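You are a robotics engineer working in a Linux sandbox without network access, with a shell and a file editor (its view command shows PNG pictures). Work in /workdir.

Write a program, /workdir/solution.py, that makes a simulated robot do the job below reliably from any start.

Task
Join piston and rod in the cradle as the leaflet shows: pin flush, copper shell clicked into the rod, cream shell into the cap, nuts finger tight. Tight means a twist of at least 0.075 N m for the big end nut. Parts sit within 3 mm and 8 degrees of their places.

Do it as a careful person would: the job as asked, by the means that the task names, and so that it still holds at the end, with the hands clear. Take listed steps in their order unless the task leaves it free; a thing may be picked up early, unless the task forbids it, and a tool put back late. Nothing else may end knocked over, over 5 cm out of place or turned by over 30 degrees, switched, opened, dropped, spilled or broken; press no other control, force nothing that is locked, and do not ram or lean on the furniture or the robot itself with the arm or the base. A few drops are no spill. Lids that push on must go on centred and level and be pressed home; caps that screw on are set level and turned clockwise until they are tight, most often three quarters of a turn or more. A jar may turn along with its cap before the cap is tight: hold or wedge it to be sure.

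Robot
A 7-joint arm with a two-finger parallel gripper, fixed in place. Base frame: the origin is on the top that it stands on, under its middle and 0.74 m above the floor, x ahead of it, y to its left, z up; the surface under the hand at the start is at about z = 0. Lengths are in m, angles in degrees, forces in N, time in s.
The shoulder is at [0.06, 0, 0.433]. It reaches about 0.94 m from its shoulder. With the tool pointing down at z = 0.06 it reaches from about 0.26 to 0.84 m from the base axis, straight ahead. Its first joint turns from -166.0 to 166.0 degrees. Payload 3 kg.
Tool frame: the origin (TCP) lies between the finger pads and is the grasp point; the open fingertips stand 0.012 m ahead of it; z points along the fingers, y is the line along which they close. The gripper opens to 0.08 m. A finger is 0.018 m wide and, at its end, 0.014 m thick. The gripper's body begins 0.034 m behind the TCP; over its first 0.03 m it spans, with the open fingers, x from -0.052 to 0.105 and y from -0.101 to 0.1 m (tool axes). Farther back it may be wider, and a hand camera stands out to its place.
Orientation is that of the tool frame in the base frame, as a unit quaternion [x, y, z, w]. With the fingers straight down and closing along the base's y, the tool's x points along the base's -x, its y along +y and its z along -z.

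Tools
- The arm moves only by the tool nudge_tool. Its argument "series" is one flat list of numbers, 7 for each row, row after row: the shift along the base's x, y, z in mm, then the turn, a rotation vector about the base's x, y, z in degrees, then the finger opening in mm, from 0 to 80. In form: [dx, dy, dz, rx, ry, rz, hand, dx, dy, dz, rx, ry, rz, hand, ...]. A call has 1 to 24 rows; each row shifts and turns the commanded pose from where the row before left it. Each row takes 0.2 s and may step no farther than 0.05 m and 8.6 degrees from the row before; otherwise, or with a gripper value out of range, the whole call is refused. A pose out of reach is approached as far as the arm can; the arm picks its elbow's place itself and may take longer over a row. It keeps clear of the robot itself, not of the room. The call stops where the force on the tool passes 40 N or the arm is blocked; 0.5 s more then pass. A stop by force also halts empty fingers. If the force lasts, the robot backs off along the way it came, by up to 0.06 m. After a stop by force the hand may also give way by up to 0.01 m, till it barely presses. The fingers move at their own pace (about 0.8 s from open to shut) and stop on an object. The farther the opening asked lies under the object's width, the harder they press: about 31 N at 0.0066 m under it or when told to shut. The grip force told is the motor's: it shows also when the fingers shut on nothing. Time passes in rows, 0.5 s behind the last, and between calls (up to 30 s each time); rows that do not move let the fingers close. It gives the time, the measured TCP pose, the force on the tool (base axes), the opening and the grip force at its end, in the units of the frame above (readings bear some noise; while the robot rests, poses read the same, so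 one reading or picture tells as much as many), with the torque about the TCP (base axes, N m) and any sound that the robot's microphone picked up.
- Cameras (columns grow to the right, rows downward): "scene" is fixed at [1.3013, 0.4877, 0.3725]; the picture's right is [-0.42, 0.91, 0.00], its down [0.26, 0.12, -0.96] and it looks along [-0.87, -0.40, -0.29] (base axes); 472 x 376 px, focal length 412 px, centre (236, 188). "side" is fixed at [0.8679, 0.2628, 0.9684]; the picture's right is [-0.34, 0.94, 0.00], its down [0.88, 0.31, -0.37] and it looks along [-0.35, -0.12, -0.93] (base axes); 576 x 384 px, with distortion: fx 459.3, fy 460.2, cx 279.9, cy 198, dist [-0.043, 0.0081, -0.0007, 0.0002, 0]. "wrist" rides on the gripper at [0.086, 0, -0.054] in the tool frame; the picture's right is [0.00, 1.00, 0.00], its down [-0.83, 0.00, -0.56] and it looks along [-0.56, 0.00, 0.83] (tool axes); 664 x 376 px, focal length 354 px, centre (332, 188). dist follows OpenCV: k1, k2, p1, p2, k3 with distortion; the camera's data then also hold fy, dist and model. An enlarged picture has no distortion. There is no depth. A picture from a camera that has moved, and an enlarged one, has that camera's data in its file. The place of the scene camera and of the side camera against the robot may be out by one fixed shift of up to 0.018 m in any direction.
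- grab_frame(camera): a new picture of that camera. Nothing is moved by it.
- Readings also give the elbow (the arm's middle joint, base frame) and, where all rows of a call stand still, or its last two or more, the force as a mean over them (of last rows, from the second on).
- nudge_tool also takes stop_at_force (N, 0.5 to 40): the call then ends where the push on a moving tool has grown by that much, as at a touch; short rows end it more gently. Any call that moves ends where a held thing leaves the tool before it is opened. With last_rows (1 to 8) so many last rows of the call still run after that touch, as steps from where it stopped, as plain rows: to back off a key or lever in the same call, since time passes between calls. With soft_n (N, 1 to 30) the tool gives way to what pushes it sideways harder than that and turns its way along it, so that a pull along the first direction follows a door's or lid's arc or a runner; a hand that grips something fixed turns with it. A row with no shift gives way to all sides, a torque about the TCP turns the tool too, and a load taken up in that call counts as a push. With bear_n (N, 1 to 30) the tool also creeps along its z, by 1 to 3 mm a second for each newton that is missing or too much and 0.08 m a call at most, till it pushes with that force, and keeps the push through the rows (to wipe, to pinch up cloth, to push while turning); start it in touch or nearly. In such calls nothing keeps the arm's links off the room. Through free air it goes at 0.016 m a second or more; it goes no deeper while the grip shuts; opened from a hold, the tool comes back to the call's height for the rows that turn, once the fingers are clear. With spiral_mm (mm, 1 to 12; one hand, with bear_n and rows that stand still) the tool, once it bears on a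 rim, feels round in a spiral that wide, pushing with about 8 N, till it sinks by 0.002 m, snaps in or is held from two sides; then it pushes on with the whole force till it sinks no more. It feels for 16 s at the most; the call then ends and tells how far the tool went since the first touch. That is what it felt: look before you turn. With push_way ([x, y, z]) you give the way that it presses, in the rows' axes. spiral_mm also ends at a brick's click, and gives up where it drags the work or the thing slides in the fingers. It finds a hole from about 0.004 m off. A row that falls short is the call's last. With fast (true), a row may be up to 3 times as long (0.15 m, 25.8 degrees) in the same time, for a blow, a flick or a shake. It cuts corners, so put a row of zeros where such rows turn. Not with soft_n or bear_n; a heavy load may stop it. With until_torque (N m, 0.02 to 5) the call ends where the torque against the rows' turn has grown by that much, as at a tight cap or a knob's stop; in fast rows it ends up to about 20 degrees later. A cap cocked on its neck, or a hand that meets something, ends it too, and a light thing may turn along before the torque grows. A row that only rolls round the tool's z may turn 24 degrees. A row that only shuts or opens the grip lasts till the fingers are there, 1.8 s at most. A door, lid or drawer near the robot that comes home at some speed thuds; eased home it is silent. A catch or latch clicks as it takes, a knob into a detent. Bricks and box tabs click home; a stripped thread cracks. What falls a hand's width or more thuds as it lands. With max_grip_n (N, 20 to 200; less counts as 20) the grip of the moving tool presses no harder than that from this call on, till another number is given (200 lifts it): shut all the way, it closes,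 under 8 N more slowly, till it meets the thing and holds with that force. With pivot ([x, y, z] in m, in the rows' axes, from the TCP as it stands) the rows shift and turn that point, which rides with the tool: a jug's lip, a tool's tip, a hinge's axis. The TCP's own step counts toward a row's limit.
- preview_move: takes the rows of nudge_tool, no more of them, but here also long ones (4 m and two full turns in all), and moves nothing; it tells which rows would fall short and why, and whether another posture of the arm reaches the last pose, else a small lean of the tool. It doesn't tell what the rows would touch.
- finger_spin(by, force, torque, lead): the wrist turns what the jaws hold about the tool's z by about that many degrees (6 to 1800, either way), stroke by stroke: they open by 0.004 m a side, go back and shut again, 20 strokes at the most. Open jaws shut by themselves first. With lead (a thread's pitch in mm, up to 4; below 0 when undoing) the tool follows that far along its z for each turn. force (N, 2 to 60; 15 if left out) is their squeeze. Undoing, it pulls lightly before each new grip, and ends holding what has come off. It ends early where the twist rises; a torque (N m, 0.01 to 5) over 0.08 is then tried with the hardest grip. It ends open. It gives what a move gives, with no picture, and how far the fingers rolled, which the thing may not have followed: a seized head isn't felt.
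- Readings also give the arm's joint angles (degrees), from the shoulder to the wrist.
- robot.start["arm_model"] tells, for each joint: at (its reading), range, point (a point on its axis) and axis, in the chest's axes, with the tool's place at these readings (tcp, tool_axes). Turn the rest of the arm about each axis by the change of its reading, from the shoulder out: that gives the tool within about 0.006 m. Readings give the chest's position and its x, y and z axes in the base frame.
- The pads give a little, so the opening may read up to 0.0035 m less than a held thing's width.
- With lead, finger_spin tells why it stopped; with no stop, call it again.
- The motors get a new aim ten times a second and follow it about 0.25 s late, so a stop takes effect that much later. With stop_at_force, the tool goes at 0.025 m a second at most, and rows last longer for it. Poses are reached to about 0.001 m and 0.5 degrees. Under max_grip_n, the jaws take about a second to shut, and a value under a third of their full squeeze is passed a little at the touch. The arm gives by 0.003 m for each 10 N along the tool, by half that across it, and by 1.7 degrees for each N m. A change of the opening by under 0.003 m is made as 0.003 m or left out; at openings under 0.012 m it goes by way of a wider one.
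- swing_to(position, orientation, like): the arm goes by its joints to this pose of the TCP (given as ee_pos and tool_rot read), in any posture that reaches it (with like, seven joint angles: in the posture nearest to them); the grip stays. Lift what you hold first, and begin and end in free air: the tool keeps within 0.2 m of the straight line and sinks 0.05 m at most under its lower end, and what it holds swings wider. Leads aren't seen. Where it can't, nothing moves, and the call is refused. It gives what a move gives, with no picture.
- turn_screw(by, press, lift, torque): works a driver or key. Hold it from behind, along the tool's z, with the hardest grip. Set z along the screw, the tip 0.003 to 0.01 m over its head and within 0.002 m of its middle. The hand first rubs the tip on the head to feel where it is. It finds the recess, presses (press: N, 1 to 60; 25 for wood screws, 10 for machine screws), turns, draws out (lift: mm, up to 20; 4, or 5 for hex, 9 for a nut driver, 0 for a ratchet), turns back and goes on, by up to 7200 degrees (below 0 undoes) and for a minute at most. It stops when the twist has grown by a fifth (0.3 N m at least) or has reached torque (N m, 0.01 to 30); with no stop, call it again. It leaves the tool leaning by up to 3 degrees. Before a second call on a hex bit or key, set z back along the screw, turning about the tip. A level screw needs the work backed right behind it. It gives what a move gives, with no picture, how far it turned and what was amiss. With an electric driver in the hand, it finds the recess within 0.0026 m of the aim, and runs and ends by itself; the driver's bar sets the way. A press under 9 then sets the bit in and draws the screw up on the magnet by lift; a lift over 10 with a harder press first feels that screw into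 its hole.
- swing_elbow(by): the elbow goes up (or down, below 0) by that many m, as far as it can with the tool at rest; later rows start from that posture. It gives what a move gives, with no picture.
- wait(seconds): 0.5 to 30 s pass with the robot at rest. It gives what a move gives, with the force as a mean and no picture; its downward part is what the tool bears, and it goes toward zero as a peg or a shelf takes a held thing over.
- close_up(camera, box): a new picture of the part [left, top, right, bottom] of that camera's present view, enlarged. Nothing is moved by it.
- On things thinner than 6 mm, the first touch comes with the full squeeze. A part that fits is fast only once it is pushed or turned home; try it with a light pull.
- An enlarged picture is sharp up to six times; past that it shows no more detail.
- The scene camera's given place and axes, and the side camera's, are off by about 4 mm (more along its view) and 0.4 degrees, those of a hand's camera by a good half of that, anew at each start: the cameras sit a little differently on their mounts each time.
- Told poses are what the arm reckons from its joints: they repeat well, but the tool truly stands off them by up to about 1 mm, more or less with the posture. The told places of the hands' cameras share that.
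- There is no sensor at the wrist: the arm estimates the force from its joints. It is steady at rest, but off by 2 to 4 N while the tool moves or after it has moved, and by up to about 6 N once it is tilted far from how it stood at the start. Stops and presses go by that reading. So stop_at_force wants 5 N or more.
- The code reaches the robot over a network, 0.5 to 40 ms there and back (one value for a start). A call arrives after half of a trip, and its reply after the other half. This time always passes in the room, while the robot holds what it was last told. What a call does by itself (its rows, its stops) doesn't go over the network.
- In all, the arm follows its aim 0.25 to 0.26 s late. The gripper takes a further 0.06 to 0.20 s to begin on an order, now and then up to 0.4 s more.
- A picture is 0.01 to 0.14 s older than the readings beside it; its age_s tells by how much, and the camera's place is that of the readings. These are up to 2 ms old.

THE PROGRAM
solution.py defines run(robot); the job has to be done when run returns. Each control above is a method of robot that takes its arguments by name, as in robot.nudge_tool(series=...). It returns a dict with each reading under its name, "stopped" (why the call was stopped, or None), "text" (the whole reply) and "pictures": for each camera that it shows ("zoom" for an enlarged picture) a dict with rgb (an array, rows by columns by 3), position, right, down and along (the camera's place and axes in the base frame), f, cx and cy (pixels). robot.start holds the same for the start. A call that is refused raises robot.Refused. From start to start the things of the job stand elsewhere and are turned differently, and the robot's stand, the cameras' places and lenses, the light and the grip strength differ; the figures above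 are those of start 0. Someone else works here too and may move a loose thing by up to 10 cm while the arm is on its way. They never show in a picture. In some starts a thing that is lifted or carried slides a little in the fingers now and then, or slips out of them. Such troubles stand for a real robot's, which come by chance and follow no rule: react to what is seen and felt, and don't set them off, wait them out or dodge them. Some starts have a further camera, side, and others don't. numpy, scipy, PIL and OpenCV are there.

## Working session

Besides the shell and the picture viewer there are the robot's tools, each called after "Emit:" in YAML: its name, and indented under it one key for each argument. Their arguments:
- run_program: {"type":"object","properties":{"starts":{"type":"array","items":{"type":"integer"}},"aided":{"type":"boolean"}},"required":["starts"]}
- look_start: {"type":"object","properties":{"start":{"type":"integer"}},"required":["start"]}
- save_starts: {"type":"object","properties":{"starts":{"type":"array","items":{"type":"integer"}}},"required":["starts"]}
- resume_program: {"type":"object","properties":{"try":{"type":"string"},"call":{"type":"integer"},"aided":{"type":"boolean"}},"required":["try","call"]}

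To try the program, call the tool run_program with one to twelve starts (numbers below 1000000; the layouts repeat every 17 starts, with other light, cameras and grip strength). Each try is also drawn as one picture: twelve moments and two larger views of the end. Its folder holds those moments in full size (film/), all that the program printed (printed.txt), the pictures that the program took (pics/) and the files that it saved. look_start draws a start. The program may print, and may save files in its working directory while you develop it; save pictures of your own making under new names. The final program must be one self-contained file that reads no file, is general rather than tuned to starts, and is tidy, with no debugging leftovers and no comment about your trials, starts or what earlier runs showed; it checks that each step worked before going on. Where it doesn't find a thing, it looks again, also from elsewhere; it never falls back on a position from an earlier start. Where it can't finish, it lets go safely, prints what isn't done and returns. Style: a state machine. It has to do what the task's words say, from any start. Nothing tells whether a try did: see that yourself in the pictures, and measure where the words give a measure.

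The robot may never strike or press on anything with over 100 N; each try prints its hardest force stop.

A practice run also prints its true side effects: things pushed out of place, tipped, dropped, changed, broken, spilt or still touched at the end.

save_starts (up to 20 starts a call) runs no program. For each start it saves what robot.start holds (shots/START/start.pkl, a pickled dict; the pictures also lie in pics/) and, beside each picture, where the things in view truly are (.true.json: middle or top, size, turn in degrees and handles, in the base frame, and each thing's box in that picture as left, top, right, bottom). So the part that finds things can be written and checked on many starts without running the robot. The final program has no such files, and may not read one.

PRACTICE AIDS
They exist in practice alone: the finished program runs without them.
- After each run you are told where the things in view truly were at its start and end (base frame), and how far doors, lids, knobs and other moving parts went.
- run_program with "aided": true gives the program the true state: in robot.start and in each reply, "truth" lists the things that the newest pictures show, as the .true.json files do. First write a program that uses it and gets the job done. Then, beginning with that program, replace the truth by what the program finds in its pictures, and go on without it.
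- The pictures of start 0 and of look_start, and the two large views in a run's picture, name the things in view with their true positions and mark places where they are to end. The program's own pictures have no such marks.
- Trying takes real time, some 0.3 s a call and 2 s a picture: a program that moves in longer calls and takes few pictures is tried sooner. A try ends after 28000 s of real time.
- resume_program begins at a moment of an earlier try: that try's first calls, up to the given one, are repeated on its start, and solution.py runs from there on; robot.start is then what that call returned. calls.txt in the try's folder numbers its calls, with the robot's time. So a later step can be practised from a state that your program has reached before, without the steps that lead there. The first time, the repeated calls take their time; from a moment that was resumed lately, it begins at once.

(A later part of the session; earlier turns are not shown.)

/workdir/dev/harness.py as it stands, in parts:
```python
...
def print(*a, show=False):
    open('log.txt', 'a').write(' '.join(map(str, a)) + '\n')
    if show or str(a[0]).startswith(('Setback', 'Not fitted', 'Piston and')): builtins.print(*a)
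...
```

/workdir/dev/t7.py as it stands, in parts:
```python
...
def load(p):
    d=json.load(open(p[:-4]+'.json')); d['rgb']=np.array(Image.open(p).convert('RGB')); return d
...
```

```bash
cd /workdir && ls runs/ | tail -8; for s in 0 2 7 11; do echo "=== $s"; wc -l runs/025_start$s/log.txt; done; cut -c1-260 runs/025_start11/log.txt | sed -n '/plan RunNut/,$p' | cut -c1-420 | head -120
```

```text
024_start20
024_start22
024_start25
024_start26
025_start0
025_start11
025_start2
025_start7
=== 0
53 runs/025_start0/log.txt
=== 2
221 runs/025_start2/log.txt
=== 7
295 runs/025_start7/log.txt
=== 11
252 runs/025_start11/log.txt
plan RunNut first nut cost 2.4 w13 tilt -0 > 7 [-64.  42.  18. 125. -41.  18. -98.] [ -13.   -7.    0.  158.  -14.   29. -120.]
  track first nut [448] 0.86/160 moved [0.04 0.05 0.08] [0.01 0.02 0.01] sway [-0. -0. -0.]
  track first nut [457] 0.81/106 moved [-0.08  0.08  0.19] [-0.37 -0.22  0.  ] sway [ 0.03 -0.   -0.01]
  track first nut [459] 0.80/103 moved [-0.38  0.79 -0.84] [ 0.58  0.28 -0.01] sway [ 0.04 -0.18  0.03]
 #461 nudge_tool [-0.03 -0.79 -6.45  0.    0.    0.  ] g0 {'stop_at_force': 6} [441.  -97.3 219.1] F [2.2, 0.3, 1.0] T [-0.02, 0.32, 0.08] o12.0/36.2  stopped in row 3: FORCE's line, as far along as the tool got 
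enter first nut (0, 0) 1.51
 #462 finger_spin  {'by': 1440, 'lead': 1.25, 'torque': 0.15} [440.1 -98.  214.6] F [0.4, 1.8, 0.2] T [-0.06, 0.12, 0.16] o20.4/0.1   ['fingers rolled: 1110.0', 'strokes: 7']
spin 1440 [-0.26 -0.99 16.91] -0.6008593457342554 {'stopped': None, 'clock': 680.0, 'force': [0.4, 1.8, 0.2], 'mean force': [0.48, 1.89, 0.15], 'wrist_torque': [-0.06, 0.12, 0.16], 'opening': 0.0204, 'grasp_force': 0.1, 'joint angles': [-8.3, 0.7, -6.4, 157.6,
  track first nut [463] 0.87/159 moved [-0.29 -0.16 -3.37] [-0.16 -0.1  29.53] sway [-0.2  -0.05  0.07]
nut at [-0.05 -0.35  4.11] 0.8717105263157895
 #465 finger_spin  {'by': np.float64(24.399140654265743), 'lead': 1.25, 'torque': 0.15} [440.5 -98.  214.3] F [0.5, 1.4, 1.4] T [-0.24, 0.12, 0.0] o21.3/0.1   ['fingers rolled: 24.0', 'strokes: 1']
spin 24.399140654265743 [ 0.14 -0.95 16.61] 35.72301913116016 {'stopped': None, 'clock': 693.1, 'force': [0.5, 1.4, 1.4], 'mean force': [0.51, 1.31, 1.39], 'wrist_torque': [-0.24, 0.12, 0.0], 'opening': 0.0213, 'grasp_force': 0.1, 'joint angles': [-8.8, 0.7, -
clock: 693.1
ee_pos: [0.4405, -0.098, 0.2143]
tool_rot: [0.455, 0.889, -0.054, 0.026]
force: [0.5, 1.4, 1.4]
mean force: [0.51, 1.31, 1.39]
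wrist_torque: [-0.24, 0.12, 0.0]
opening: 0.0213
grasp_force: 0.1
joint angles: [-8.8, 0.7, -6.0, 157.9, -19.0, 20.8, 57.2]
elbow: [0.1441, -0.0221, 0.748]
chest position: [0.0, 0.0, 0.4331]
chest axes: [[1.0, 0.0, 0.0], [0.0, 1.0, 0.0], [0.0, 0.0, 1.0]]
fingers rolled: 24.0
strokes: 1
 #468 finger_spin  {'by': 60, 'lead': 1.25, 'torque': 0.15} [440.7 -98.6 213.9] F [1.3, 0.8, 0.1] T [-0.1, 0.15, -0.01] o21.3/0.1   ['fingers rolled: 60.0', 'strokes: 2']
spin 60 [ 0.34 -1.5  16.14] 35.997693520792716 {'stopped': None, 'clock': 708.2, 'force': [1.3, 0.8, 0.1], 'mean force': [1.26, 0.82, 0.15], 'wrist_torque': [-0.1, 0.15, -0.01], 'opening': 0.0213, 'grasp_force': 0.1, 'joint angles': [-8.6, 0.8, -6.2, 157.7, -1
 #470 finger_spin  {'by': 60, 'lead': 1.25, 'torque': 0.15} [440.3 -97.7 213.5] F [1.1, -0.4, 0.2] T [-0.01, 0.16, -0.04] o21.3/0.0   ['fingers rolled: 60.0', 'strokes: 2']
spin 60 [-0.06 -0.56 15.86] 35.92275933124798 {'stopped': None, 'clock': 722.1, 'force': [1.1, -0.4, 0.2], 'mean force': [1.06, -0.37, 0.17], 'wrist_torque': [-0.01, 0.16, -0.04], 'opening': 0.0213, 'grasp_force': 0.0, 'joint angles': [-8.4, 0.8, -6.4, 157.9, 
 #472 finger_spin  {'by': 60, 'lead': 1.25, 'torque': 0.15} [440.3 -97.8 214.8] F [0.3, -0.3, -0.8] T [0.01, 0.16, 0.1] o21.3/0.0   ['fingers rolled: 60.0', 'strokes: 2']
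spin 60 [-0.06 -0.82 17.13] 35.93301495141277 {'stopped': None, 'clock': 735.8, 'force': [0.3, -0.3, -0.8], 'mean force': [0.33, -0.32, -0.81], 'wrist_torque': [0.01, 0.16, 0.1], 'opening': 0.0213, 'grasp_force': 0.0, 'joint angles': [-8.4, 0.6, -6.4, 157.9, -
 #474 finger_spin  {'by': 60, 'lead': 1.25, 'torque': 0.15} [439.6 -97.7 214.5] F [1.5, -0.1, 0.3] T [0.02, 0.18, 0.0] o21.3/0.0   ['fingers rolled: 60.0', 'strokes: 2']
spin 60 [-0.76 -0.68 16.84] 35.837109176831014 {'stopped': None, 'clock': 750.0, 'force': [1.5, -0.1, 0.3], 'mean force': [1.56, -0.09, 0.34], 'wrist_torque': [0.02, 0.18, 0.0], 'opening': 0.0213, 'grasp_force': 0.0, 'joint angles': [-8.3, 0.6, -6.5, 158.0, -1
 #477 finger_spin  {'by': 60, 'lead': 1.25, 'torque': 0.15} [439.6 -98.  215. ] F [0.2, 0.4, 0.6] T [-0.04, -0.01, 0.0] o21.3/0.0   ['fingers rolled: 60.0', 'strokes: 2']
spin 60 [-0.77 -1.04 17.3 ] 36.077342944066295 {'stopped': None, 'clock': 764.5, 'force': [0.2, 0.4, 0.6], 'mean force': [0.22, 0.51, 0.57], 'wrist_torque': [-0.04, -0.01, 0.0], 'opening': 0.0213, 'grasp_force': 0.0, 'joint angles': [-8.3, 0.4, -6.5, 158.1, -1
  track first nut [478] 0.85/152 moved [ 0.12  0.09 -1.57] [  0.04  -0.02 -22.54] sway [0.39 0.11 0.09]
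nut at [ 0.01 -0.22  2.55] 0.8514851485148515
 #480 finger_spin  {'by': 60, 'lead': 1.25, 'torque': 0.15} [438.8 -97.  214.8] F [0.7, 1.1, -0.1] T [-0.11, 0.14, 0.13] o21.3/0.1   ['fingers rolled: 60.0', 'strokes: 2']
spin 60 [-1.56 -0.02 17.22] 36.093196754732396 {'stopped': None, 'clock': 778.4, 'force': [0.7, 1.1, -0.1], 'mean force': [0.68, 1.16, -0.12], 'wrist_torque': [-0.11, 0.14, 0.13], 'opening': 0.0213, 'grasp_force': 0.1, 'joint angles': [-8.3, 0.4, -6.4, 158.1, 
 #483 finger_spin  {'by': 60, 'lead': 1.25, 'torque': 0.15} [439.6 -96.8 214.4] F [1.3, -0.7, 0.0] T [0.08, 0.24, 0.07] o21.3/0.0   ['fingers rolled: 60.0', 'strokes: 2']
spin 60 [-0.76  0.23 16.85] 35.83351396879513 {'stopped': None, 'clock': 793.3, 'force': [1.3, -0.7, 0.0], 'mean force': [1.29, -0.66, -0.01], 'wrist_torque': [0.08, 0.24, 0.07], 'opening': 0.0213, 'grasp_force': 0.0, 'joint angles': [-8.2, 0.5, -6.5, 158.0, -
 #486 finger_spin  {'by': 60, 'lead': 1.25, 'torque': 0.15} [439.2 -97.9 214.4] F [1.0, -0.2, -0.6] T [0.09, 0.11, 0.15] o21.3/0.1   ['fingers rolled: 60.0', 'strokes: 2']
spin 60 [-1.16 -0.86 16.72] 36.08671885395007 {'stopped': None, 'clock': 808.4, 'force': [1.0, -0.2, -0.6], 'mean force': [1.05, -0.12, -0.59], 'wrist_torque': [0.09, 0.11, 0.15], 'opening': 0.0213, 'grasp_force': 0.1, 'joint angles': [-8.3, 0.5, -6.5, 158.1, 
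 #489 finger_spin  {'by': 60, 'lead': 1.25, 'torque': 0.15} [439.5 -97.7 214.7] F [0.6, 0.7, 1.1] T [-0.01, 0.13, 0.11] o21.3/0.0   ['fingers rolled: 60.0', 'strokes: 2']
spin 60 [-0.86 -0.7  17.04] 35.944626145578624 {'stopped': None, 'clock': 823.5, 'force': [0.6, 0.7, 1.1], 'mean force': [0.67, 0.76, 1.03], 'wrist_torque': [-0.01, 0.13, 0.11], 'opening': 0.0213, 'grasp_force': 0.0, 'joint angles': [-8.2, 0.6, -6.5, 157.9, -1
 #492 finger_spin  {'by': 60, 'lead': 1.25, 'torque': 0.15} [439.5 -97.7 214.3] F [1.7, 0.3, -0.1] T [0.01, 0.28, 0.01] o21.3/0.0   ['fingers rolled: 60.0', 'strokes: 2']
spin 60 [-0.86 -0.65 16.65] 35.67958549617229 {'stopped': None, 'clock': 838.0, 'force': [1.7, 0.3, -0.1], 'mean force': [1.82, 0.32, -0.13], 'wrist_torque': [0.01, 0.28, 0.01], 'opening': 0.0213, 'grasp_force': 0.0, 'joint angles': [-8.2, 0.6, -6.6, 158.0, -1
 #495 finger_spin  {'by': 60, 'lead': 1.25, 'torque': 0.15} [439.1 -97.6 214.8] F [2.1, 0.1, 0.4] T [0.09, 0.25, -0.03] o21.3/0.1   ['fingers rolled: 60.0', 'strokes: 2']
spin 60 [-1.26 -0.62 17.15] 35.84389966403465 {'stopped': None, 'clock': 852.7, 'force': [2.1, 0.1, 0.4], 'mean force': [2.13, 0.14, 0.4], 'wrist_torque': [0.09, 0.25, -0.03], 'opening': 0.0213, 'grasp_force': 0.1, 'joint angles': [-8.2, 0.4, -6.5, 158.0, -18.
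  track first nut [496] 0.88/160 moved [-0.13 -0.05 -1.36] [-0.13  0.09 -1.21] sway [ 0.24  0.15 -0.02]
nut at [-0.1  -0.29  1.19] 0.875
 #499 finger_spin  {'by': 60, 'lead': 1.25, 'torque': 0.15} [438.9 -97.3 214.3] F [1.6, 0.1, -0.6] T [0.1, 0.31, 0.13] o21.3/0.2   ['fingers rolled: 60.0', 'strokes: 2']
spin 60 [-1.46 -0.26 16.69] 35.735305101228306 {'stopped': None, 'clock': 867.9, 'force': [1.6, 0.1, -0.6], 'mean force': [1.69, 0.25, -0.56], 'wrist_torque': [0.1, 0.31, 0.13], 'opening': 0.0213, 'grasp_force': 0.2, 'joint angles': [-8.2, 0.5, -6.5, 158.1, -1
 #502 finger_spin  {'by': 60, 'lead': 1.25, 'torque': 0.15} [439.3 -98.  214.8] F [0.7, -0.6, -0.8] T [0.02, 0.16, 0.03] o21.3/0.1   ['fingers rolled: 60.0', 'strokes: 2']
spin 60 [-1.06 -1.01 17.1 ] 35.829785583510215 {'stopped': None, 'clock': 882.6, 'force': [0.7, -0.6, -0.8], 'mean force': [0.76, -0.54, -0.68], 'wrist_torque': [0.02, 0.16, 0.03], 'opening': 0.0213, 'grasp_force': 0.1, 'joint angles': [-8.3, 0.4, -6.6, 158.1,
 #505 finger_spin  {'by': 60, 'lead': 1.25, 'torque': 0.15} [439.9 -97.5 214.1] F [1.2, 0.2, 1.5] T [0.05, 0.04, 0.14] o21.3/0.0   ['fingers rolled: 60.0', 'strokes: 2']
spin 60 [-0.46 -0.43 16.47] 35.73233883430566 {'stopped': None, 'clock': 897.3, 'force': [1.2, 0.2, 1.5], 'mean force': [1.3, 0.17, 1.51], 'wrist_torque': [0.05, 0.04, 0.14], 'opening': 0.0213, 'grasp_force': 0.0, 'joint angles': [-8.2, 0.6, -6.5, 157.9, -18.9
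 #508 finger_spin  {'by': 60, 'lead': 1.25, 'torque': 0.15} [439.4 -97.5 213.6] F [2.1, 0.0, -0.2] T [0.03, 0.31, 0.04] o21.3/0.2   ['fingers rolled: 60.0', 'strokes: 2']
spin 60 [-0.96 -0.37 15.97] 35.42651278994896 {'stopped': None, 'clock': 912.1, 'force': [2.1, 0.0, -0.2], 'mean force': [2.2, 0.05, -0.16], 'wrist_torque': [0.03, 0.31, 0.04], 'opening': 0.0213, 'grasp_force': 0.2, 'joint angles': [-8.1, 0.7, -6.7, 157.9, -20
 #511 finger_spin  {'by': 60, 'lead': 1.25, 'torque': 0.15} [438.5 -97.6 214.2] F [1.3, 0.4, -0.9] T [-0.06, 0.19, 0.02] o21.3/0.1   ['fingers rolled: 60.0', 'strokes: 2']
spin 60 [-1.86 -0.54 16.55] 35.676778687589106 {'stopped': None, 'clock': 927.4, 'force': [1.3, 0.4, -0.9], 'mean force': [1.61, 0.35, -0.97], 'wrist_torque': [-0.06, 0.19, 0.02], 'opening': 0.0213, 'grasp_force': 0.1, 'joint angles': [-8.1, 0.5, -6.7, 158.2, 
 #514 finger_spin  {'by': 60, 'lead': 1.25, 'torque': 0.15} [438.4 -96.9 214.3] F [1.3, 1.1, -0.9] T [-0.02, 0.27, 0.11] o21.3/0.1   ['fingers rolled: 60.0', 'strokes: 2']
spin 60 [-1.96  0.14 16.74] 35.68351732951335 {'stopped': None, 'clock': 942.7, 'force': [1.3, 1.1, -0.9], 'mean force': [1.35, 1.15, -0.73], 'wrist_torque': [-0.02, 0.27, 0.11], 'opening': 0.0213, 'grasp_force': 0.1, 'joint angles': [-8.1, 0.5, -6.6, 158.2, -
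  track first nut [515] 0.86/156 moved [ 0.01  0.   -1.24] [0.03 0.06 0.07] sway [ 0.06  0.17 -0.06]
nut at [-0.09 -0.3  -0.05] 0.8646864686468647
 #517 finger_spin  {'by': 60, 'lead': 1.25, 'torque': 0.15} [439.  -96.8 210. ] F [2.0, 1.1, -1.5] T [-0.05, 0.23, -0.02] o21.0/0.0   ['fingers rolled: 60.0', 'strokes: 2']
spin 60 [-1.34  0.76 12.48] 10.033497187680169 {'stopped': None, 'clock': 957.5, 'force': [2.0, 1.1, -1.5], 'mean force': [2.07, 1.04, -1.35], 'wrist_torque': [-0.05, 0.23, -0.02], 'opening': 0.021, 'grasp_force': 0.0, 'joint angles': [-7.3, 1.4, -7.4, 157.9, 
 #519 finger_spin  {'by': 60, 'lead': 1.25, 'torque': 0.15} [440.1 -98.1 209.6] F [1.8, -0.3, 1.0] T [0.13, 0.2, -0.07] o21.6/0.1  the twist at the wrist rose to the torque asked for ['fingers rolled: 12.0', 'strokes: 2', 'stopped: the twist at the wrist rose 
spin 60 [-0.24 -0.48 11.93] 12.4558942243477 {'stopped': 'the twist at the wrist rose to the torque asked for', 'clock': 971.2, 'force': [1.8, -0.3, 1.0], 'mean force': [1.85, -0.21, 1.03], 'wrist_torque': [0.13, 0.2, -0.07], 'opening': 0.0216, 'grasp_force': 
  track first nut [520] 0.90/166 moved [0.24 0.04 0.29] [ -0.1   -0.14 -21.6 ] sway [-0.18  0.05 -0.02]
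nut at [ 0.14 -0.23  0.24] 0.8976897689768977
clock: 971.2
ee_pos: [0.4401, -0.0981, 0.2096]
tool_rot: [0.625, 0.779, -0.046, 0.034]
force: [1.8, -0.3, 1.0]
mean force: [1.85, -0.21, 1.03]
wrist_torque: [0.13, 0.2, -0.07]
opening: 0.0216
grasp_force: 0.1
joint angles: [-7.3, 1.7, -7.6, 157.8, -18.5, 20.1, 80.0]
elbow: [0.149, -0.0219, 0.747]
chest position: [0.0, 0.0, 0.4331]
chest axes: [[1.0, 0.0, 0.0], [0.0, 1.0, 0.0], [0.0, 0.0, 1.0]]
fingers rolled: 12.0
strokes: 2
stopped: the twist at the wrist rose to the torque asked for
  track first nut [524, 526] 0.84/265 moved [ 0.47 -0.24 -0.35] [ -0.47  -0.27 -16.06] sway [ 0.05  0.04 -0.28]
inspect first nut [ 0.47 -0.24 -0.35] [ -0.47  -0.27 -16.06]
== saved 526 t 981.0 real 1049 cpu 97
  measure second nut [529, 532] 0.91/368 [  67.7  -138.3    18.48] up [-0. -0. -1.] moved [ 0.15 -0.12 -0.12]
plan LayDown second nut cost 2.8 w13 tilt 20 > 20 [-35.  46.  -0. 108.  10.  46.  13.] [-13.  49.   0. 101.   7.  50.  11.]
  track second nut [535] 0.90/167 moved [-0.25  0.04  0.19] [-0.18  0.06 -0.03] sway [0. 0. 0.]
 #537 nudge_tool [ -5.38   7.92 -26.31   0.     0.     0.  ] g23 {'stop_at_force': 7} [ 509.4 -285.4   26.7] F [0.4, 0.4, 0.0] T [-0.03, 0.17, -0.03] o21.6/0.2  stopped in row 12: FORCE's line, as far along as the tool got 
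Setback: the fingers met something on their way to the second nut.
== saved 538 t 1003.5 real 1067 cpu 103
  measure second nut [540, 543] 0.89/349 [  67.5  -138.04   18.48] up [-0.  0. -1.] moved [-0.2   0.25 -0.  ]
plan LayDown second nut cost 2.8 w13 tilt 20 > 20 [-35.  46.  -0. 108.  10.  45.  13.] [-13.  49.   0. 101.   7.  50.  11.]
  track second nut [547] 0.89/167 moved [-0.23 -0.31  0.05] [ 0.06 -0.16 -0.  ] sway [0. 0. 0.]
 #549 nudge_tool [ -5.39   7.92 -26.31   0.     0.     0.  ] g23 {'stop_at_force': 7} [ 510.1 -285.1   26.8] F [1.8, 0.1, 0.9] T [0.02, 0.46, -0.05] o21.6/0.4  stopped in row 12: FORCE's line, as far along as the tool got 
Setback: the fingers met something on their way to the second nut.
== saved 550 t 1027.0 real 1086 cpu 109
  measure second nut [552, 555] 0.90/358 [  67.73 -138.15   18.28] up [-0. -0. -1.] moved [ 0.24 -0.11 -0.2 ]
plan LayDown second nut cost 2.8 w13 tilt 20 > 20 [-35.  46.  -0. 108.  10.  46.  13.] [-13.  49.   0. 101.   7.  50.  11.]
  track second nut [559] 0.91/171 moved [-0.16 -0.36 -0.03] [ 0.04 -0.15 -0.01] sway [ 0.  0. -0.]
 #561 nudge_tool [ -5.38   7.92 -26.31   0.     0.     0.  ] g23 {'stop_at_force': 7} [ 509.5 -285.9   26.7] F [-0.1, -1.5, 1.0] T [0.22, 0.29, -0.1] o21.6/0.0  stopped in row 12: FORCE's line, as far along as the tool got 
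Setback: the fingers met something on their way to the second nut.
== saved 562 t 1050.6 real 1105 cpu 115
  measure second nut [564, 567] 0.89/351 [  67.57 -138.04   18.44] up [-0.  0. -1.] moved [-0.16  0.11  0.15]
plan LayDown second nut cost 2.8 w13 tilt 20 > 20 [-35.  46.  -0. 108.  10.  45.  13.] [-13.  49.   0. 101.   7.  50.  11.]
  track second nut [571] 0.89/166 moved [ 0.04 -0.14  0.11] [ 0.05 -0.18 -0.02] sway [0. 0. 0.]
 #573 nudge_tool [ -5.38   7.92 -26.31   0.     0.     0.  ] g23 {'stop_at_force': 7} [ 509.1 -285.8   26.9] F [1.2, 1.4, 0.8] T [-0.03, 0.42, 0.03] o21.6/0.1  stopped in row 12: FORCE's line, as far along as the tool got 
Setback: the fingers met something on their way to the second nut.
== saved 574 t 1073.9 real 1122 cpu 121
  measure second nut [576, 579] 0.89/346 [  67.54 -138.28   18.42] up [-0.  0. -1.] moved [-0.03 -0.23 -0.01]
plan LayDown second nut cost 2.8 w13 tilt 20 > 20 [-35.  46.  -0. 108.  10.  46.  13.] [-13.  49.   0. 101.   7.  50.  11.]
  track second nut [583] 0.90/167 moved [-0.05  0.09  0.09] [ 0.08 -0.15 -0.03] sway [-0.  0.  0.]
 #585 nudge_tool [ -5.39   7.92 -26.31   0.     0.     0.  ] g23 {'stop_at_force': 7} [ 509.8 -285.3   26.7] F [0.0, -0.3, 0.8] T [0.13, 0.11, -0.07] o21.6/0.1  stopped in row 12: FORCE's line, as far along as the tool got 
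Setback: the fingers met something on their way to the second nut.
== saved 586 t 1096.8 real 1139 cpu 126
```

```bash
cd /workdir && cut -c1-230 runs/025_start0/log.txt; python3 - <<'E'
import pickle
s=pickle.load(open('/workdir/shots/0/start.pkl','rb'))
print(s['arm_model'])
E
```

```text
== saved 23 t 28.5 real 22 cpu 2
  measure piston [59, 63] 0.76/218 [-138.73    2.78   35.98] up [-0. -0.  1.] moved [-0.21  0.28 -0.11]
  measure rod [67, 71] 0.78/318 [-198.86 -100.95   22.2 ] up [-1.  0.  0.] moved [ 0.41 -0.02  0.04]
  measure cap [75, 79] 0.82/276 [ -46.08 -161.48   27.09] up [-0.  0. -1.] moved [0.1  0.33 0.84]
  measure pin [81, 83] 0.91/367 [230.05  10.23  20.52] up [-0.01  0.    1.  ] moved [ 0.04 -0.72  2.38]
  redness 0.15
  redness 0.16
  measure failed the copper shell was taken for the other shell 92 [140.95   5.29  22.62]
  redness 0.84
  redness 0.86
  measure copper shell [96, 101] 0.58/210 [163.65 106.32  22.47] up [0. 0. 1.] moved [ 0.16 -0.77  1.18]
  redness 0.15
  redness 0.15
  measure cream shell [105, 110] 0.97/550 [140.84   5.17  22.4 ] up [ 0. -0.  1.] moved [ 0.01 -0.16 -0.22]
  measure first nut [113, 115] 0.90/380 [354.57 -80.08   6.99] up [-0. -0.  1.] moved [-0.14  0.21  1.22]
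  measure second nut [117, 119] 0.89/354 [  80.11 -201.68    6.48] up [-0. -0. -1.] moved [-0.01  0.95  1.64]
  measure failed the piston is not where it seemed to be 124 [-138.73    2.78   35.98]
Setback: the piston is not where it seemed to be.
== saved 124 t 168.8 real 158 cpu 45
  measure piston [164, 170] 0.80/221 [-167.11   65.3    35.45] up [ 0. -0.  1.] moved [ 0.14 -0.12 -0.12]
  measure piston [172, 178] 0.80/218 [-167.16   65.28   35.37] up [0. 0. 1.] moved [-0.02 -0.05 -0.07]
plan SeatPiston piston cost 2.6 w54 tilt -24 > -24 [   6.   25.   18.  158.  -64.   30. -169.] [  17.   28.   -2.  135.   39.   36. -155.]
  track piston [181] 0.82/90 moved [ 0.28 -0.29  0.31] [-0.04 -0.02  0.01] sway [-0.  0. -0.]
Setback: there is no clear way for the arm.
== saved 190 t 254.1 real 238 cpu 63
  measure piston [192, 195] 0.78/215 [-166.92   64.52   35.42] up [-0. -0.  1.] moved [0.46 0.11 0.38]
plan SeatPiston piston cost 2.6 w54 tilt -24 > -24 [   6.   25.   18.  158.  -64.   30. -169.] [  17.   28.   -2.  135.   39.   36. -155.]
Setback: there is no clear way for the arm.
== saved 195 t 265.9 real 252 cpu 70
  measure piston [197, 201] 0.77/223 [-167.07   64.48   35.45] up [0. 0. 1.] moved [-0.08 -0.14  0.04]
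plan SeatPiston piston cost 2.6 w54 tilt -24 > -24 [   6.   25.   18.  158.  -64.   30. -169.] [  17.   28.   -2.  135.   39.   36. -155.]
  track piston [206] 0.81/87 moved [-0.02 -0.27 -0.01] [-0.06 -0.07  0.02] sway [0. 0. 0.]
Setback: there is no clear way for the arm.
== saved 214 t 297.3 real 279 cpu 75
  measure piston [216, 219] 0.76/203 [-166.58   64.71   35.57] up [-0. -0.  1.] moved [0.19 0.4  0.14]
plan SeatPiston piston cost 2.6 w54 tilt -24 > -24 [   6.   25.   19.  158.  -64.   30. -169.] [  17.   28.   -2.  135.   39.   36. -155.]
Setback: there is no clear way for the arm.
== saved 219 t 309.3 real 293 cpu 83
  measure piston [221, 224] 0.74/194 [-166.37   64.71   35.62] up [ 0. -0.  1.] moved [0.14 0.15 0.06]
plan SeatPiston piston cost 2.6 w54 tilt -24 > -24 [   6.   25.   18.  158.  -64.   30. -169.] [  17.   28.   -2.  135.   39.   36. -155.]
  track piston [227] 0.80/86 moved [ 0.1  -0.22 -0.22] [-0.05 -0.06 -0.05] sway [-0.  0.  0.]
Setback: there is no clear way for the arm.
== saved 238 t 340.7 real 326 cpu 88
  measure piston [242, 245] 0.78/211 [-166.58   64.11   35.64] up [0. 0. 1.] moved [0.2  0.05 0.04]
plan SeatPiston piston cost 2.6 w54 tilt -24 > -24 [   6.   25.   18.  158.  -64.   30. -169.] [  17.   28.   -2.  135.   39.   36. -155.]
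Setback: there is no clear way for the arm.
== saved 245 t 354.4 real 341 cpu 96
  measure piston [247, 250] 0.81/224 [-166.75   64.07   35.48] up [-0. -0.  1.] moved [-0.09 -0.15 -0.16]
plan SeatPiston piston cost 2.6 w54 tilt -24 > -24 [   6.   25.   18.  158.  -64.   30. -169.] [  17.   28.   -2.  135.   39.   36. -155.]
  track piston [253] 0.78/83 moved [-0.09 -0.25 -0.01] [-0.09 -0.09 -0.03] sway [0. 0. 0.]
Setback: there is no clear way for the arm.
== saved 261 t 383.5 real 369 cpu 101
Not fitted: piston, rod, pin, copper shell, cream shell, cap, first nut, second nut.
{'at': [6.36, -5.77, -6.33, 144.48, -1.02, 41.21, 0.85], 'range': [[-164.0, 164.0], [-99.0, 99.0], [-164.0, 164.0], [6.0, 174.0], [-164.0, 164.0], [-33.0, 179.0], [-209.0, 119.0]], 'point': [[0.06, 0.0, 0.0], [0.06, 0.0, 0.0], [0.0284, -0.0035, 0.3144], [0.1105, -0.0035, 0.3227], [0.4257, -0.0006, 0.0884], [0.4257, -0.0006, 0.0884], [0.5138, 0.0006, -0.0186]], 'axis': [[0.0, 0.0, 1.0], [-0.1107, 0.9939, 0.0], [-0.0999, -0.0111, 0.9949], [-0.001, 0.9999, 0.0111], [0.6593, 0.009, -0.7518], [-0.0144, 0.9999, -0.0007], [0.0007, -0.0007, -1.0]], 'slides': [False, False, False, False, False, False, False], 'tcp': [0.5139, 0.0005, -0.1186], 'tool_axes': [[-1.0, 0.0004, -0.0007], [0.0004, 1.0, -0.0007], [0.0007, -0.0007, -1.0]]}
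```

```bash
cd /workdir && grep -v '^press\|redness' runs/025_start2/log.txt | cut -c1-200 | head -150
```

```text
== saved 21 t 24.3 real 18 cpu 2
  measure piston [59, 64] 0.79/240 [-140.91   50.64   35.74] up [-0.  0.  1.] moved [ 0.01  0.17 -0.24]
  measure rod [66, 70] 0.80/356 [-199.53  -99.36   21.85] up [-1.  0.  0.] moved [ 0.12 -0.45 -0.04]
  measure cap [74, 78] 0.83/254 [   8.53 -127.85   27.1 ] up [-0. -0. -1.] moved [-0.01 -0.27  0.07]
  measure pin [82, 86] 0.87/341 [230.06   9.18  20.41] up [0.01 0.   1.  ] moved [ 0.25 -0.4   2.08]
  measure copper shell [90, 95] 0.89/491 [165.27  56.23  22.24] up [ 0. -0.  1.] moved [0.68 0.41 0.8 ]
  measure cream shell [99, 102] 0.66/291 [  98.45 -150.39   22.79] up [ 0. -0.  1.] moved [-0.07 -0.44 -0.32]
  measure first nut [104, 106] 0.87/360 [342.61  79.4    6.04] up [-0.  0. -1.] moved [0.58 0.17 0.81]
  measure second nut [109, 111] 0.85/342 [154.79 -60.78  18.8 ] up [-0.  0. -1.] moved [-0.97 -0.26  3.37]
  measure piston [115, 120] 0.78/217 [-141.05   50.56   35.7 ] up [-0.  0.  1.] moved [-0.04 -0.15 -0.04]
plan SeatPiston piston cost 3.0 w54 tilt -24 > -24 [  61.   26.  -23.  158.  136.   31. -165.] [  27.   30.   -3.  131.   43.   36. -150.]
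  track piston [127] 0.75/76 moved [-0.06  0.18  0.29] [ 0.09  0.07 -0.08] sway [ 0.  0. -0.]
  track piston [137] 0.62/24 moved [-0.15 -0.36 -0.34] [-0.96  0.01 -0.01] sway [-0.09 -0.11  0.03]
  track piston [139] 0.67/28 moved [-0.04  0.06 -0.1 ] [-0.46  0.03 -0.01] sway [-0.15 -0.07 -0.02]
 #141 nudge_tool [  0.   -0.  -12.2   0.    0.    0. ] g0 {'stop_at_force': 6} [450.7 242.6  78.1] F [-1.4, -0.4, 4.5] T [-0.04, -0.05, -0.07] o54.0/38.9  stopped in row 5: FORCE's line, as far along 
enter piston (0, 0) 1.15
  track piston [147, 149] 0.73/196 moved [-0.12 -0.09  0.43] [-0.13  0.01 -0.03] sway [-0.22  0.14  0.25]
inspect piston [-0.12 -0.14  0.43] [-0.13  0.01 -0.03]
== saved 149 t 200.3 real 189 cpu 45
  measure rod [152, 155] 0.78/308 [-199.6   -99.22   21.86] up [-1.  0.  0.] moved [-0.15  0.04  0.02]
plan StandRod rod cost 4.0 w25.8 tilt -10 > 80 [ -28.   32.   23.  150.  -72.   21. -161.] [ 36.  61.  -1.  73. -11. 125. -11.]
  track rod [158] 0.71/121 moved [ 0.    0.11 -0.29] [ 0.07  0.01 -0.01] sway [0. 0. 0.]
  track rod [168] 0.61/66 moved [-0.07  0.1  -0.11] [ 0.    0.12 -0.01] sway [-0.08  0.07  0.01]
  track rod [170] 0.60/64 moved [ 0.04  0.13 -0.1 ] [-0.09  0.02  0.08] sway [ 0.01  0.05 -0.03]
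enter rod (0, 0) 0.6
lean 0.5869343828000844 (np.float64(0.5869343828000844), np.float64(0.9526964235222983))
  track rod [178, 183] 0.70/231 moved [-0.47  0.44 -0.53] [-0.03  0.06 -0.32] sway [-0.08  0.16  0.17]
inspect rod [-0.53  0.4  -0.53] [-0.03  0.06 -0.32]
== saved 183 t 247.0 real 228 cpu 50
  measure pin [186, 189] 0.82/306 [230.13   9.08  20.12] up [-0.01 -0.    1.  ] moved [ 0.11 -0.02 -0.3 ]
plan InsertPin pin cost 4.2 w16 tilt -21 > -20 [ 63.  55. -21. 103.  81.  15. -70.] [  17.   46.   20.  105.  -23.   53. -175.]
  track pin [195] 0.82/119 moved [-0.12 -0.01  0.45] [ 0.01 -0.58 -0.13] sway [-0. -0. -0.]
 #197 nudge_tool [  6.98   7.06 -26.18   0.     0.     0.  ] g26 {'stop_at_force': 7} [585.6 395.   27. ] F [2.6, 2.0, 0.7] T [-0.29, 0.31, 0.04] o25.8/0.1  stopped in row 12: FORCE's line, as far alo
  track pin [205] 0.88/93 moved [ 0.77 -0.03  0.16] [-0.   -0.79 -0.  ] sway [-0.06 -0.01 -0.04]
  track pin [207] 0.96/112 moved [-0.74 -0.03  0.03] [-0.01 -0.3  -0.1 ] sway [-0.01  0.09 -0.01]
enter pin (0, 0) 0.69
pin left 0.7277736665482729
  track pin [225, 230] 0.87/136 moved [-0.37 -0.01 -0.05] [-0.  0.  0.] sway [ 0.32  0.04 -0.02]
inspect pin [-0.37 -0.01 -0.05] [-0.  0.  0.]
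== saved 230 t 314.6 real 277 cpu 55
  measure copper shell [234, 237] 0.64/267 [165.24  56.51  22.62] up [0. 0. 1.] moved [-0.23  0.17  0.38]
plan ClickShell copper shell cost 2.1 w19.6 tilt 0 > 7 [ 40.  47.   1. 107.  -1.  26.  11.] [ 30.   9.   4. 146. -19.  25. -84.]
  track copper shell [240] 0.99/221 moved [-0.22 -0.28 -0.04] [-0.13 -0.02 -0.1 ] sway [-0.  0.  0.]
  track copper shell [250] 0.99/96 moved [-0.13  0.6  -1.74] [1.38 0.03 0.08] sway [-0.13 -0.05  0.12]
  track copper shell [252] 0.95/80 moved [-0.34 -0.42  0.18] [-0.52 -0.01  0.22] sway [-0.01  0.12  0.07]
enter copper shell (0, 0) 0.27
 #259 nudge_tool [  1.56  -1.56 -17.86   0.     0.     0.  ] g0 {'stop_at_force': 5} [441.2 253.7 170.1] F [-1.2, 0.9, -0.4] T [-0.14, -0.11, 0.01] o0.0/27.7  stopped in row 8: FORCE's line, as far al
  track copper shell [263, 268] 0.86/346 moved [-0.18 -0.16 -0.13] [-0.16  0.33 -0.28] sway [-0.06  0.19  0.16]
inspect copper shell [-0.12 -0.13 -0.13] [-0.16  0.33 -0.28]
== saved 268 t 364.6 real 316 cpu 60
  measure cap [271, 276] 0.76/208 [   8.26 -127.82   27.01] up [-0.  0. -1.] moved [-0.21 -0.17 -0.09]
  measure cream shell [278, 282] 0.89/497 [  98.4  -150.34   22.47] up [-0. -0.  1.] moved [-0.07 -0.01 -0.33]
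plan ClickShell cream shell cost 0.8 w19.6 tilt 0 > -0 [  30.   47.   -9.  110.   15.   24. -117.] [  -6.   39.   19.  128.  -40.   19. -132.]
  track cream shell [287] 0.99/223 moved [-0.11  0.25  0.14] [-0.03 -0.1   0.  ] sway [ 0. -0. -0.]
  track cream shell [296] 0.97/94 moved [ 0.11 -0.56 -0.13] [-0.07 -0.06  0.07] sway [-0.04 -0.1   0.01]
  track cream shell [298] 0.84/77 moved [ 0.2  -0.22  0.03] [ 0.06 -0.02  0.16] sway [ 0.15  0.14 -0.07]
enter cream shell (0, 0) 0.5
 #304 nudge_tool [  0.   0. -18.   0.   0.   0.] g0 {'stop_at_force': 5} [546.2 160.3  38.4] F [-0.9, 1.3, -1.0] T [-0.12, -0.07, -0.12] o0.0/29.7  stopped in row 8: FORCE's line, as far along as the 
 #311 nudge_tool [-0.48  0.04 -2.    0.    0.    0.  ] g0  [546.3 160.   36.5] F [-5.9, -0.6, 29.7] T [-0.15, -0.07, -0.06] o0.0/29.7   ['heard: snap']
  track cream shell [315, 320] 0.99/396 moved [ 0.06 -0.05  0.14] [ 0.1  -0.03  0.9 ] sway [0.04 0.15 0.13]
inspect cream shell [ 0.06 -0.07  0.14] [ 0.1  -0.03  0.9 ]
== saved 320 t 430.0 real 367 cpu 67
  measure cap [322, 327] 0.84/267 [   7.58 -127.63   27.48] up [-0. -0. -1.] moved [-0.61 -0.35  0.46]
plan LayDown cap cost 6.0 w74.8 tilt -36 > 44 [  13.   39.   -4.  125.   80.   38. -153.] [ -9.  35.  -0. 136.  45.  50.   9.]
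  track cap [332] 0.81/139 moved [ 0.22  0.14 -0.15] [-0.06  0.04 -0.05] sway [-0. -0. -0.]
  track cap [342] 0.90/127 moved [ 0.35 -0.04  0.  ] [-0.06 -0.1  -0.19] sway [-0.04 -0.02  0.03]
  measure cap [350, 353] 0.79/274 [-179.71 -130.61   21.79] up [-1. -0.  0.] moved [ 0.64 -0.22 -0.21]
== saved 353 t 478.7 real 412 cpu 76
  measure cap [355, 359] 0.78/266 [-179.78 -130.65   21.65] up [-1. -0.  0.] moved [-0.03 -0.08 -0.14]
plan FitCap cap cost 2.1 w74.8 tilt -26 > 64 [  16.   30.   -8.  146. -106.   21. -186.] [ 39.  40.  -0.  93.  -9. 110.   1.]
  track cap [366] 0.73/100 moved [-0.28 -0.05 -0.59] [ 0.05 -0.1  -0.05] sway [-0.  0. -0.]
  track cap [374] 0.67/73 moved [-0.34  0.12 -0.45] [-0.07 -0.22  0.18] sway [-0.09  0.06  0.02]
  track cap [376] 0.66/71 moved [-0.51  0.02 -0.1 ] [-0.05  0.21 -0.  ] sway [ 0.01  0.2  -0.01]
enter cap (0, 0) 0.59
  track cap [384, 387] 0.64/163 moved [-0.15  0.84  0.25] [-0.42 -0.19 -0.76] sway [-0.21 -0.16 -0.08]
inspect cap [-0.11  0.73  0.25] [-0.42 -0.19 -0.76]
== saved 387 t 528.8 real 461 cpu 80
  measure first nut [390, 394] 0.86/350 [341.99  79.67   6.34] up [-0.  0. -1.] moved [-0.63 -0.24  0.3 ]
plan LayDown first nut cost 5.1 w13 tilt -16 > -16 [ 42.  70.   1.  69.  12.  27. -35.] [  35.   51.    3.   97.   10.   45. -151.]
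  track first nut [399] 0.88/162 moved [ 0.19  0.13 -0.19] [-0.04 -0.07 -0.03] sway [-0. -0. -0.]
 #401 nudge_tool [  3.04   7.09 -26.92   0.     0.     0.  ] g23 {'stop_at_force': 7} [633.4 541.6  14.4] F [0.8, 0.7, -1.3] T [-0.16, 0.17, 0.05] o23.1/0.1  stopped in row 12: FORCE's line, as far al
Setback: the fingers met something on their way to the first nut.
== saved 402 t 554.0 real 479 cpu 85
  measure first nut [404, 408] 0.88/365 [342.17  79.82   6.64] up [-0.  0. -1.] moved [0.03 0.23 0.31]
plan LayDown first nut cost 5.0 w13 tilt -16 > -16 [ 42.  70.   1.  69.  12.  27. -34.] [  35.   51.    3.   97.   10.   45. -151.]
  track first nut [413] 0.89/166 moved [-0.03  0.26  0.15] [-0.04 -0.04 -0.  ] sway [-0.  0.  0.]
  track first nut [421] 0.82/104 moved [2.25 0.38 2.29] [-0.02  0.5  -0.  ] sway [ 0.03 -0.13  0.09]
  measure first nut [427, 430] 0.87/337 [162.28  47.97  18.48] up [-0. -0. -1.] moved [ 3.05  0.19 -0.21]
== saved 430 t 594.6 real 514 cpu 92
  measure first nut [432, 435] 0.87/337 [162.29  47.96  18.5 ] up [-0.  0. -1.] moved [ 0.01 -0.    0.01]
plan RunNut first nut cost 2.0 w13 tilt -0 > 7 [  39.   46.    1.  108.   -2.   25. -139.] [  39.    1.    1.  147.  -14.   32. -114.]
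  track first nut [438] 0.89/169 moved [ 0.09 -0.16  0.22] [0.   0.02 0.04] sway [0. 0. 0.]
  track first nut [445] 0.76/96 moved [ 0.33 -0.13  0.13] [-0.05 -0.05 -0.01] sway [-0.04 -0.23  0.02]
  track first nut [447] 0.71/84 moved [ 0.05 -0.22  0.53] [ 0.1  -0.01  0.02] sway [ 0.27 -0.13 -0.1 ]
 #449 nudge_tool [  1.6   -1.61 -18.36   0.     0.     0.  ] g0 {'stop_at_force': 6} [414.7 277.6 218.8] F [-0.1, 3.7, 0.3] T [-0.3, -0.01, -0.04] o12.1/37.9  stopped in row 4: FORCE's line, as far al
enter first nut (0, 0) 12.89
  track first nut [452] 0.70/81 moved [ 0.12 -0.44  0.1 ] [ 0.45  0.32 -0.02] sway [-0.04 -0.11  0.05]
 #455 nudge_tool [  1.6   -1.61 -18.36   0.     0.     0.  ] g0 {'stop_at_force': 6} [415.6 278.3 219.1] F [-0.1, 1.5, 0.6] T [-0.27, 0.04, 0.05] o12.1/38.5  stopped in row 5: FORCE's line, as far alo
enter first nut (0, 0) 13.08
  track first nut [458] 0.70/81 moved [ 0.2  -0.54  0.12] [0.77 0.43 0.  ] sway [-0.13 -0.04  0.1 ]
 #461 nudge_tool [  1.6   -1.61 -18.36   0.     0.     0.  ] g0 {'stop_at_force': 6} [415.  279.9 221.2] F [0.4, 2.1, -0.4] T [-0.13, 0.08, 0.01] o12.1/37.8  stopped in row 3: FORCE's line, as far alo
enter first nut (0.8, 0) 15.25
  track first nut [463] 0.72/86 moved [ 0.19 -0.01 -0.14] [ 0.11  0.15 -0.02] sway [-0.28 -0.16  0.13]
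 #466 nudge_tool [  1.6   -1.61 -18.36   0.     0.     0.  ] g0 {'stop_at_force': 6} [415.6 277.3 219.5] F [0.8, 2.5, 0.7] T [-0.04, 0.18, 0.04] o12.1/38.2  stopped in row 5: FORCE's line, as far alon
enter first nut (-0.8, 0) 13.38
  track first nut [469] 0.69/78 moved [ 0.16 -0.21  0.11] [ 0.96  0.69 -0.05] sway [-0.07 -0.16  0.04]
 #471 nudge_tool [  1.6   -1.61 -18.36   0.     0.     0.  ] g0 {'stop_at_force': 6} [415.5 278.4 218.9] F [0.1, 1.2, 1.1] T [-0.08, 0.13, 0.0] o12.1/37.8  stopped in row 4: FORCE's line, as far along
enter first nut (0, 0.8) 12.81
  track first nut [474] 0.69/78 moved [ 0.14 -0.31  0.13] [ 0.46  0.32 -0.01] sway [-0.09 -0.3   0.04]
 #476 nudge_tool [  1.6   -1.61 -18.36  -0.     0.     0.  ] g0 {'stop_at_force': 6} [415.  277.8 219.4] F [-1.0, 1.4, 0.3] T [-0.12, 0.02, 0.16] o12.1/38.5  stopped in row 4: FORCE's line, as far alo
enter first nut (0, -0.8) 13.12
Setback: the first nut does not go in.
== saved 483 t 647.8 real 571 cpu 96
  measure first nut [485, 490] 0.87/338 [163.    47.77  18.27] up [-0. -0. -1.] moved [ 1.51  0.02 -0.07]
plan RunNut first nut cost 2.0 w13 tilt -0 > 7 [  39.   46.    1.  108.   -2.   25. -139.] [  39.    1.    1.  147.  -14.   32. -114.]
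  track first nut [494] 0.91/177 moved [ 0.3  -0.25 -0.07] [ 0.02 -0.01  0.04] sway [ 0. -0. -0.]
  track first nut [501] 0.76/96 moved [0.17 0.01 0.28] [ 0.02 -0.02 -0.  ] sway [-0.04 -0.15  0.03]
  track first nut [503] 0.70/82 moved [ 0.2  -0.43  0.32] [0.12 0.01 0.04] sway [ 0.   -0.1   0.05]
 #505 nudge_tool [  1.6   -1.61 -18.36   0.    -0.     0.  ] g0 {'stop_at_force': 6} [414.3 277.9 218.8] F [0.6, 1.7, 0.3] T [-0.21, 0.17, -0.02] o12.1/37.9  stopped in row 4: FORCE's line, as far alo
enter first nut (0, 0) 12.93
  track first nut [508] 0.70/80 moved [ 0.05 -0.17  0.06] [0.7  0.43 0.03] sway [ 0.08 -0.01 -0.02]
 #510 nudge_tool [  1.6   -1.61 -18.36  -0.    -0.    -0.  ] g0 {'stop_at_force': 6} [414.2 277.9 218.8] F [0.8, 2.1, -1.3] T [-0.21, 0.15, 0.0] o12.1/37.7  stopped in row 4: FORCE's line, as far alon
enter first nut (0, 0) 12.89
  track first nut [512] 0.70/83 moved [0.01 0.03 0.15] [ 0.46  0.39 -0.02] sway [ 0.08 -0.17 -0.05]
 #514 nudge_tool [  1.6   -1.61 -18.36  -0.    -0.    -0.  ] g0 {'stop_at_force': 6} [414.7 278.4 218.5] F [1.2, 2.2, -0.7] T [-0.33, 0.19, -0.03] o12.1/38.9  stopped in row 5: FORCE's line, as far al
enter first nut (0.8, 0) 12.43
  track first nut [516] 0.71/84 moved [ 0.31 -0.41  0.07] [ 0.22  0.29 -0.07] sway [-0.1  -0.06  0.07]
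 #518 nudge_tool [  1.6   -1.61 -18.36  -0.    -0.    -0.  ] g0 {'stop_at_force': 6} [414.9 277.5 219.1] F [1.6, 0.9, -0.5] T [-0.01, 0.16, 0.07] o12.1/37.9  stopped in row 4: FORCE's line, as far alo
enter first nut (-0.8, 0) 12.86
  track first nut [520] 0.71/84 moved [ 0.02 -0.36  0.03] [ 0.16  0.21 -0.07] sway [-0.11 -0.05  0.07]
 #522 nudge_tool [  1.6   -1.61 -18.36  -0.     0.     0.  ] g0 {'stop_at_force': 6} [415.6 278.  219.4] F [0.8, 1.0, 0.2] T [-0.2, 0.14, 0.03] o12.1/37.6  stopped in row 4: FORCE's line, as far along
enter first nut (0, 0.8) 13.11
  track first nut [524] 0.69/77 moved [ 0.24 -0.25 -0.08] [ 0.6   0.47 -0.05] sway [ 0.04 -0.11 -0.02]
 #526 nudge_tool [  1.6   -1.61 -18.36   0.     0.    -0.  ] g0 {'stop_at_force': 6} [415.  278.2 219.3] F [2.2, 0.9, -0.5] T [-0.15, 0.19, -0.1] o12.1/38.4  stopped in row 5: FORCE's line, as far alo
enter first nut (0, -0.8) 13.15
Setback: the first nut does not go in.
== saved 533 t 701.9 real 626 cpu 101
  measure first nut [535, 538] 0.85/328 [163.61  47.5   18.56] up [-0. -0. -1.] moved [1.18 0.13 0.43]
plan RunNut first nut cost 2.0 w13 tilt 0 > 7 [  38.   46.    1.  108.   -2.   26. -139.] [  39.    1.    1.  147.  -14.   32. -114.]
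  track first nut [542] 0.91/177 moved [0.15 0.07 0.17] [-0.05 -0.03 -0.01] sway [ 0. -0.  0.]
  track first nut [549] 0.74/92 moved [0.06 0.17 0.54] [ 0.   -0.03 -0.01] sway [-0.04 -0.17  0.05]
  track first nut [551] 0.72/88 moved [0.63 0.09 0.31] [0.   0.13 0.02] sway [ 0.14 -0.02 -0.02]
 #553 nudge_tool [  1.6   -1.61 -18.36   0.     0.     0.  ] g0 {'stop_at_force': 6} [415.  277.9 219.7] F [0.8, 2.5, -0.1] T [-0.31, 0.06, -0.08] o12.1/37.9  stopped in row 4: FORCE's line, as far al
enter first nut (0, 0) 13.22
  track first nut [555] 0.67/74 moved [0.26 0.02 0.55] [-0.09  0.53 -0.03] sway [-0.04 -0.12  0.04]
 #557 nudge_tool [  1.6   -1.61 -18.36   0.     0.     0.  ] g0 {'stop_at_force': 6} [415.5 277.5 220.1] F [1.4, 2.4, -0.8] T [-0.31, 0.13, -0.07] o12.1/38.2  stopped in row 4: FORCE's line, as far al
enter first nut (0, 0) 12.98
  track first nut [560] 0.71/83 moved [ 0.52 -0.19 -0.28] [-0.05  0.89 -0.05] sway [ 0.03  0.01 -0.05]
 #562 nudge_tool [  1.6   -1.61 -18.36   0.     0.     0.  ] g0 {'stop_at_force': 6} [415.3 278.3 219.7] F [-1.1, 2.6, 0.1] T [-0.33, -0.01, 0.04] o12.1/37.8  stopped in row 4: FORCE's line, as far al
enter first nut (0.8, 0) 12.95
```

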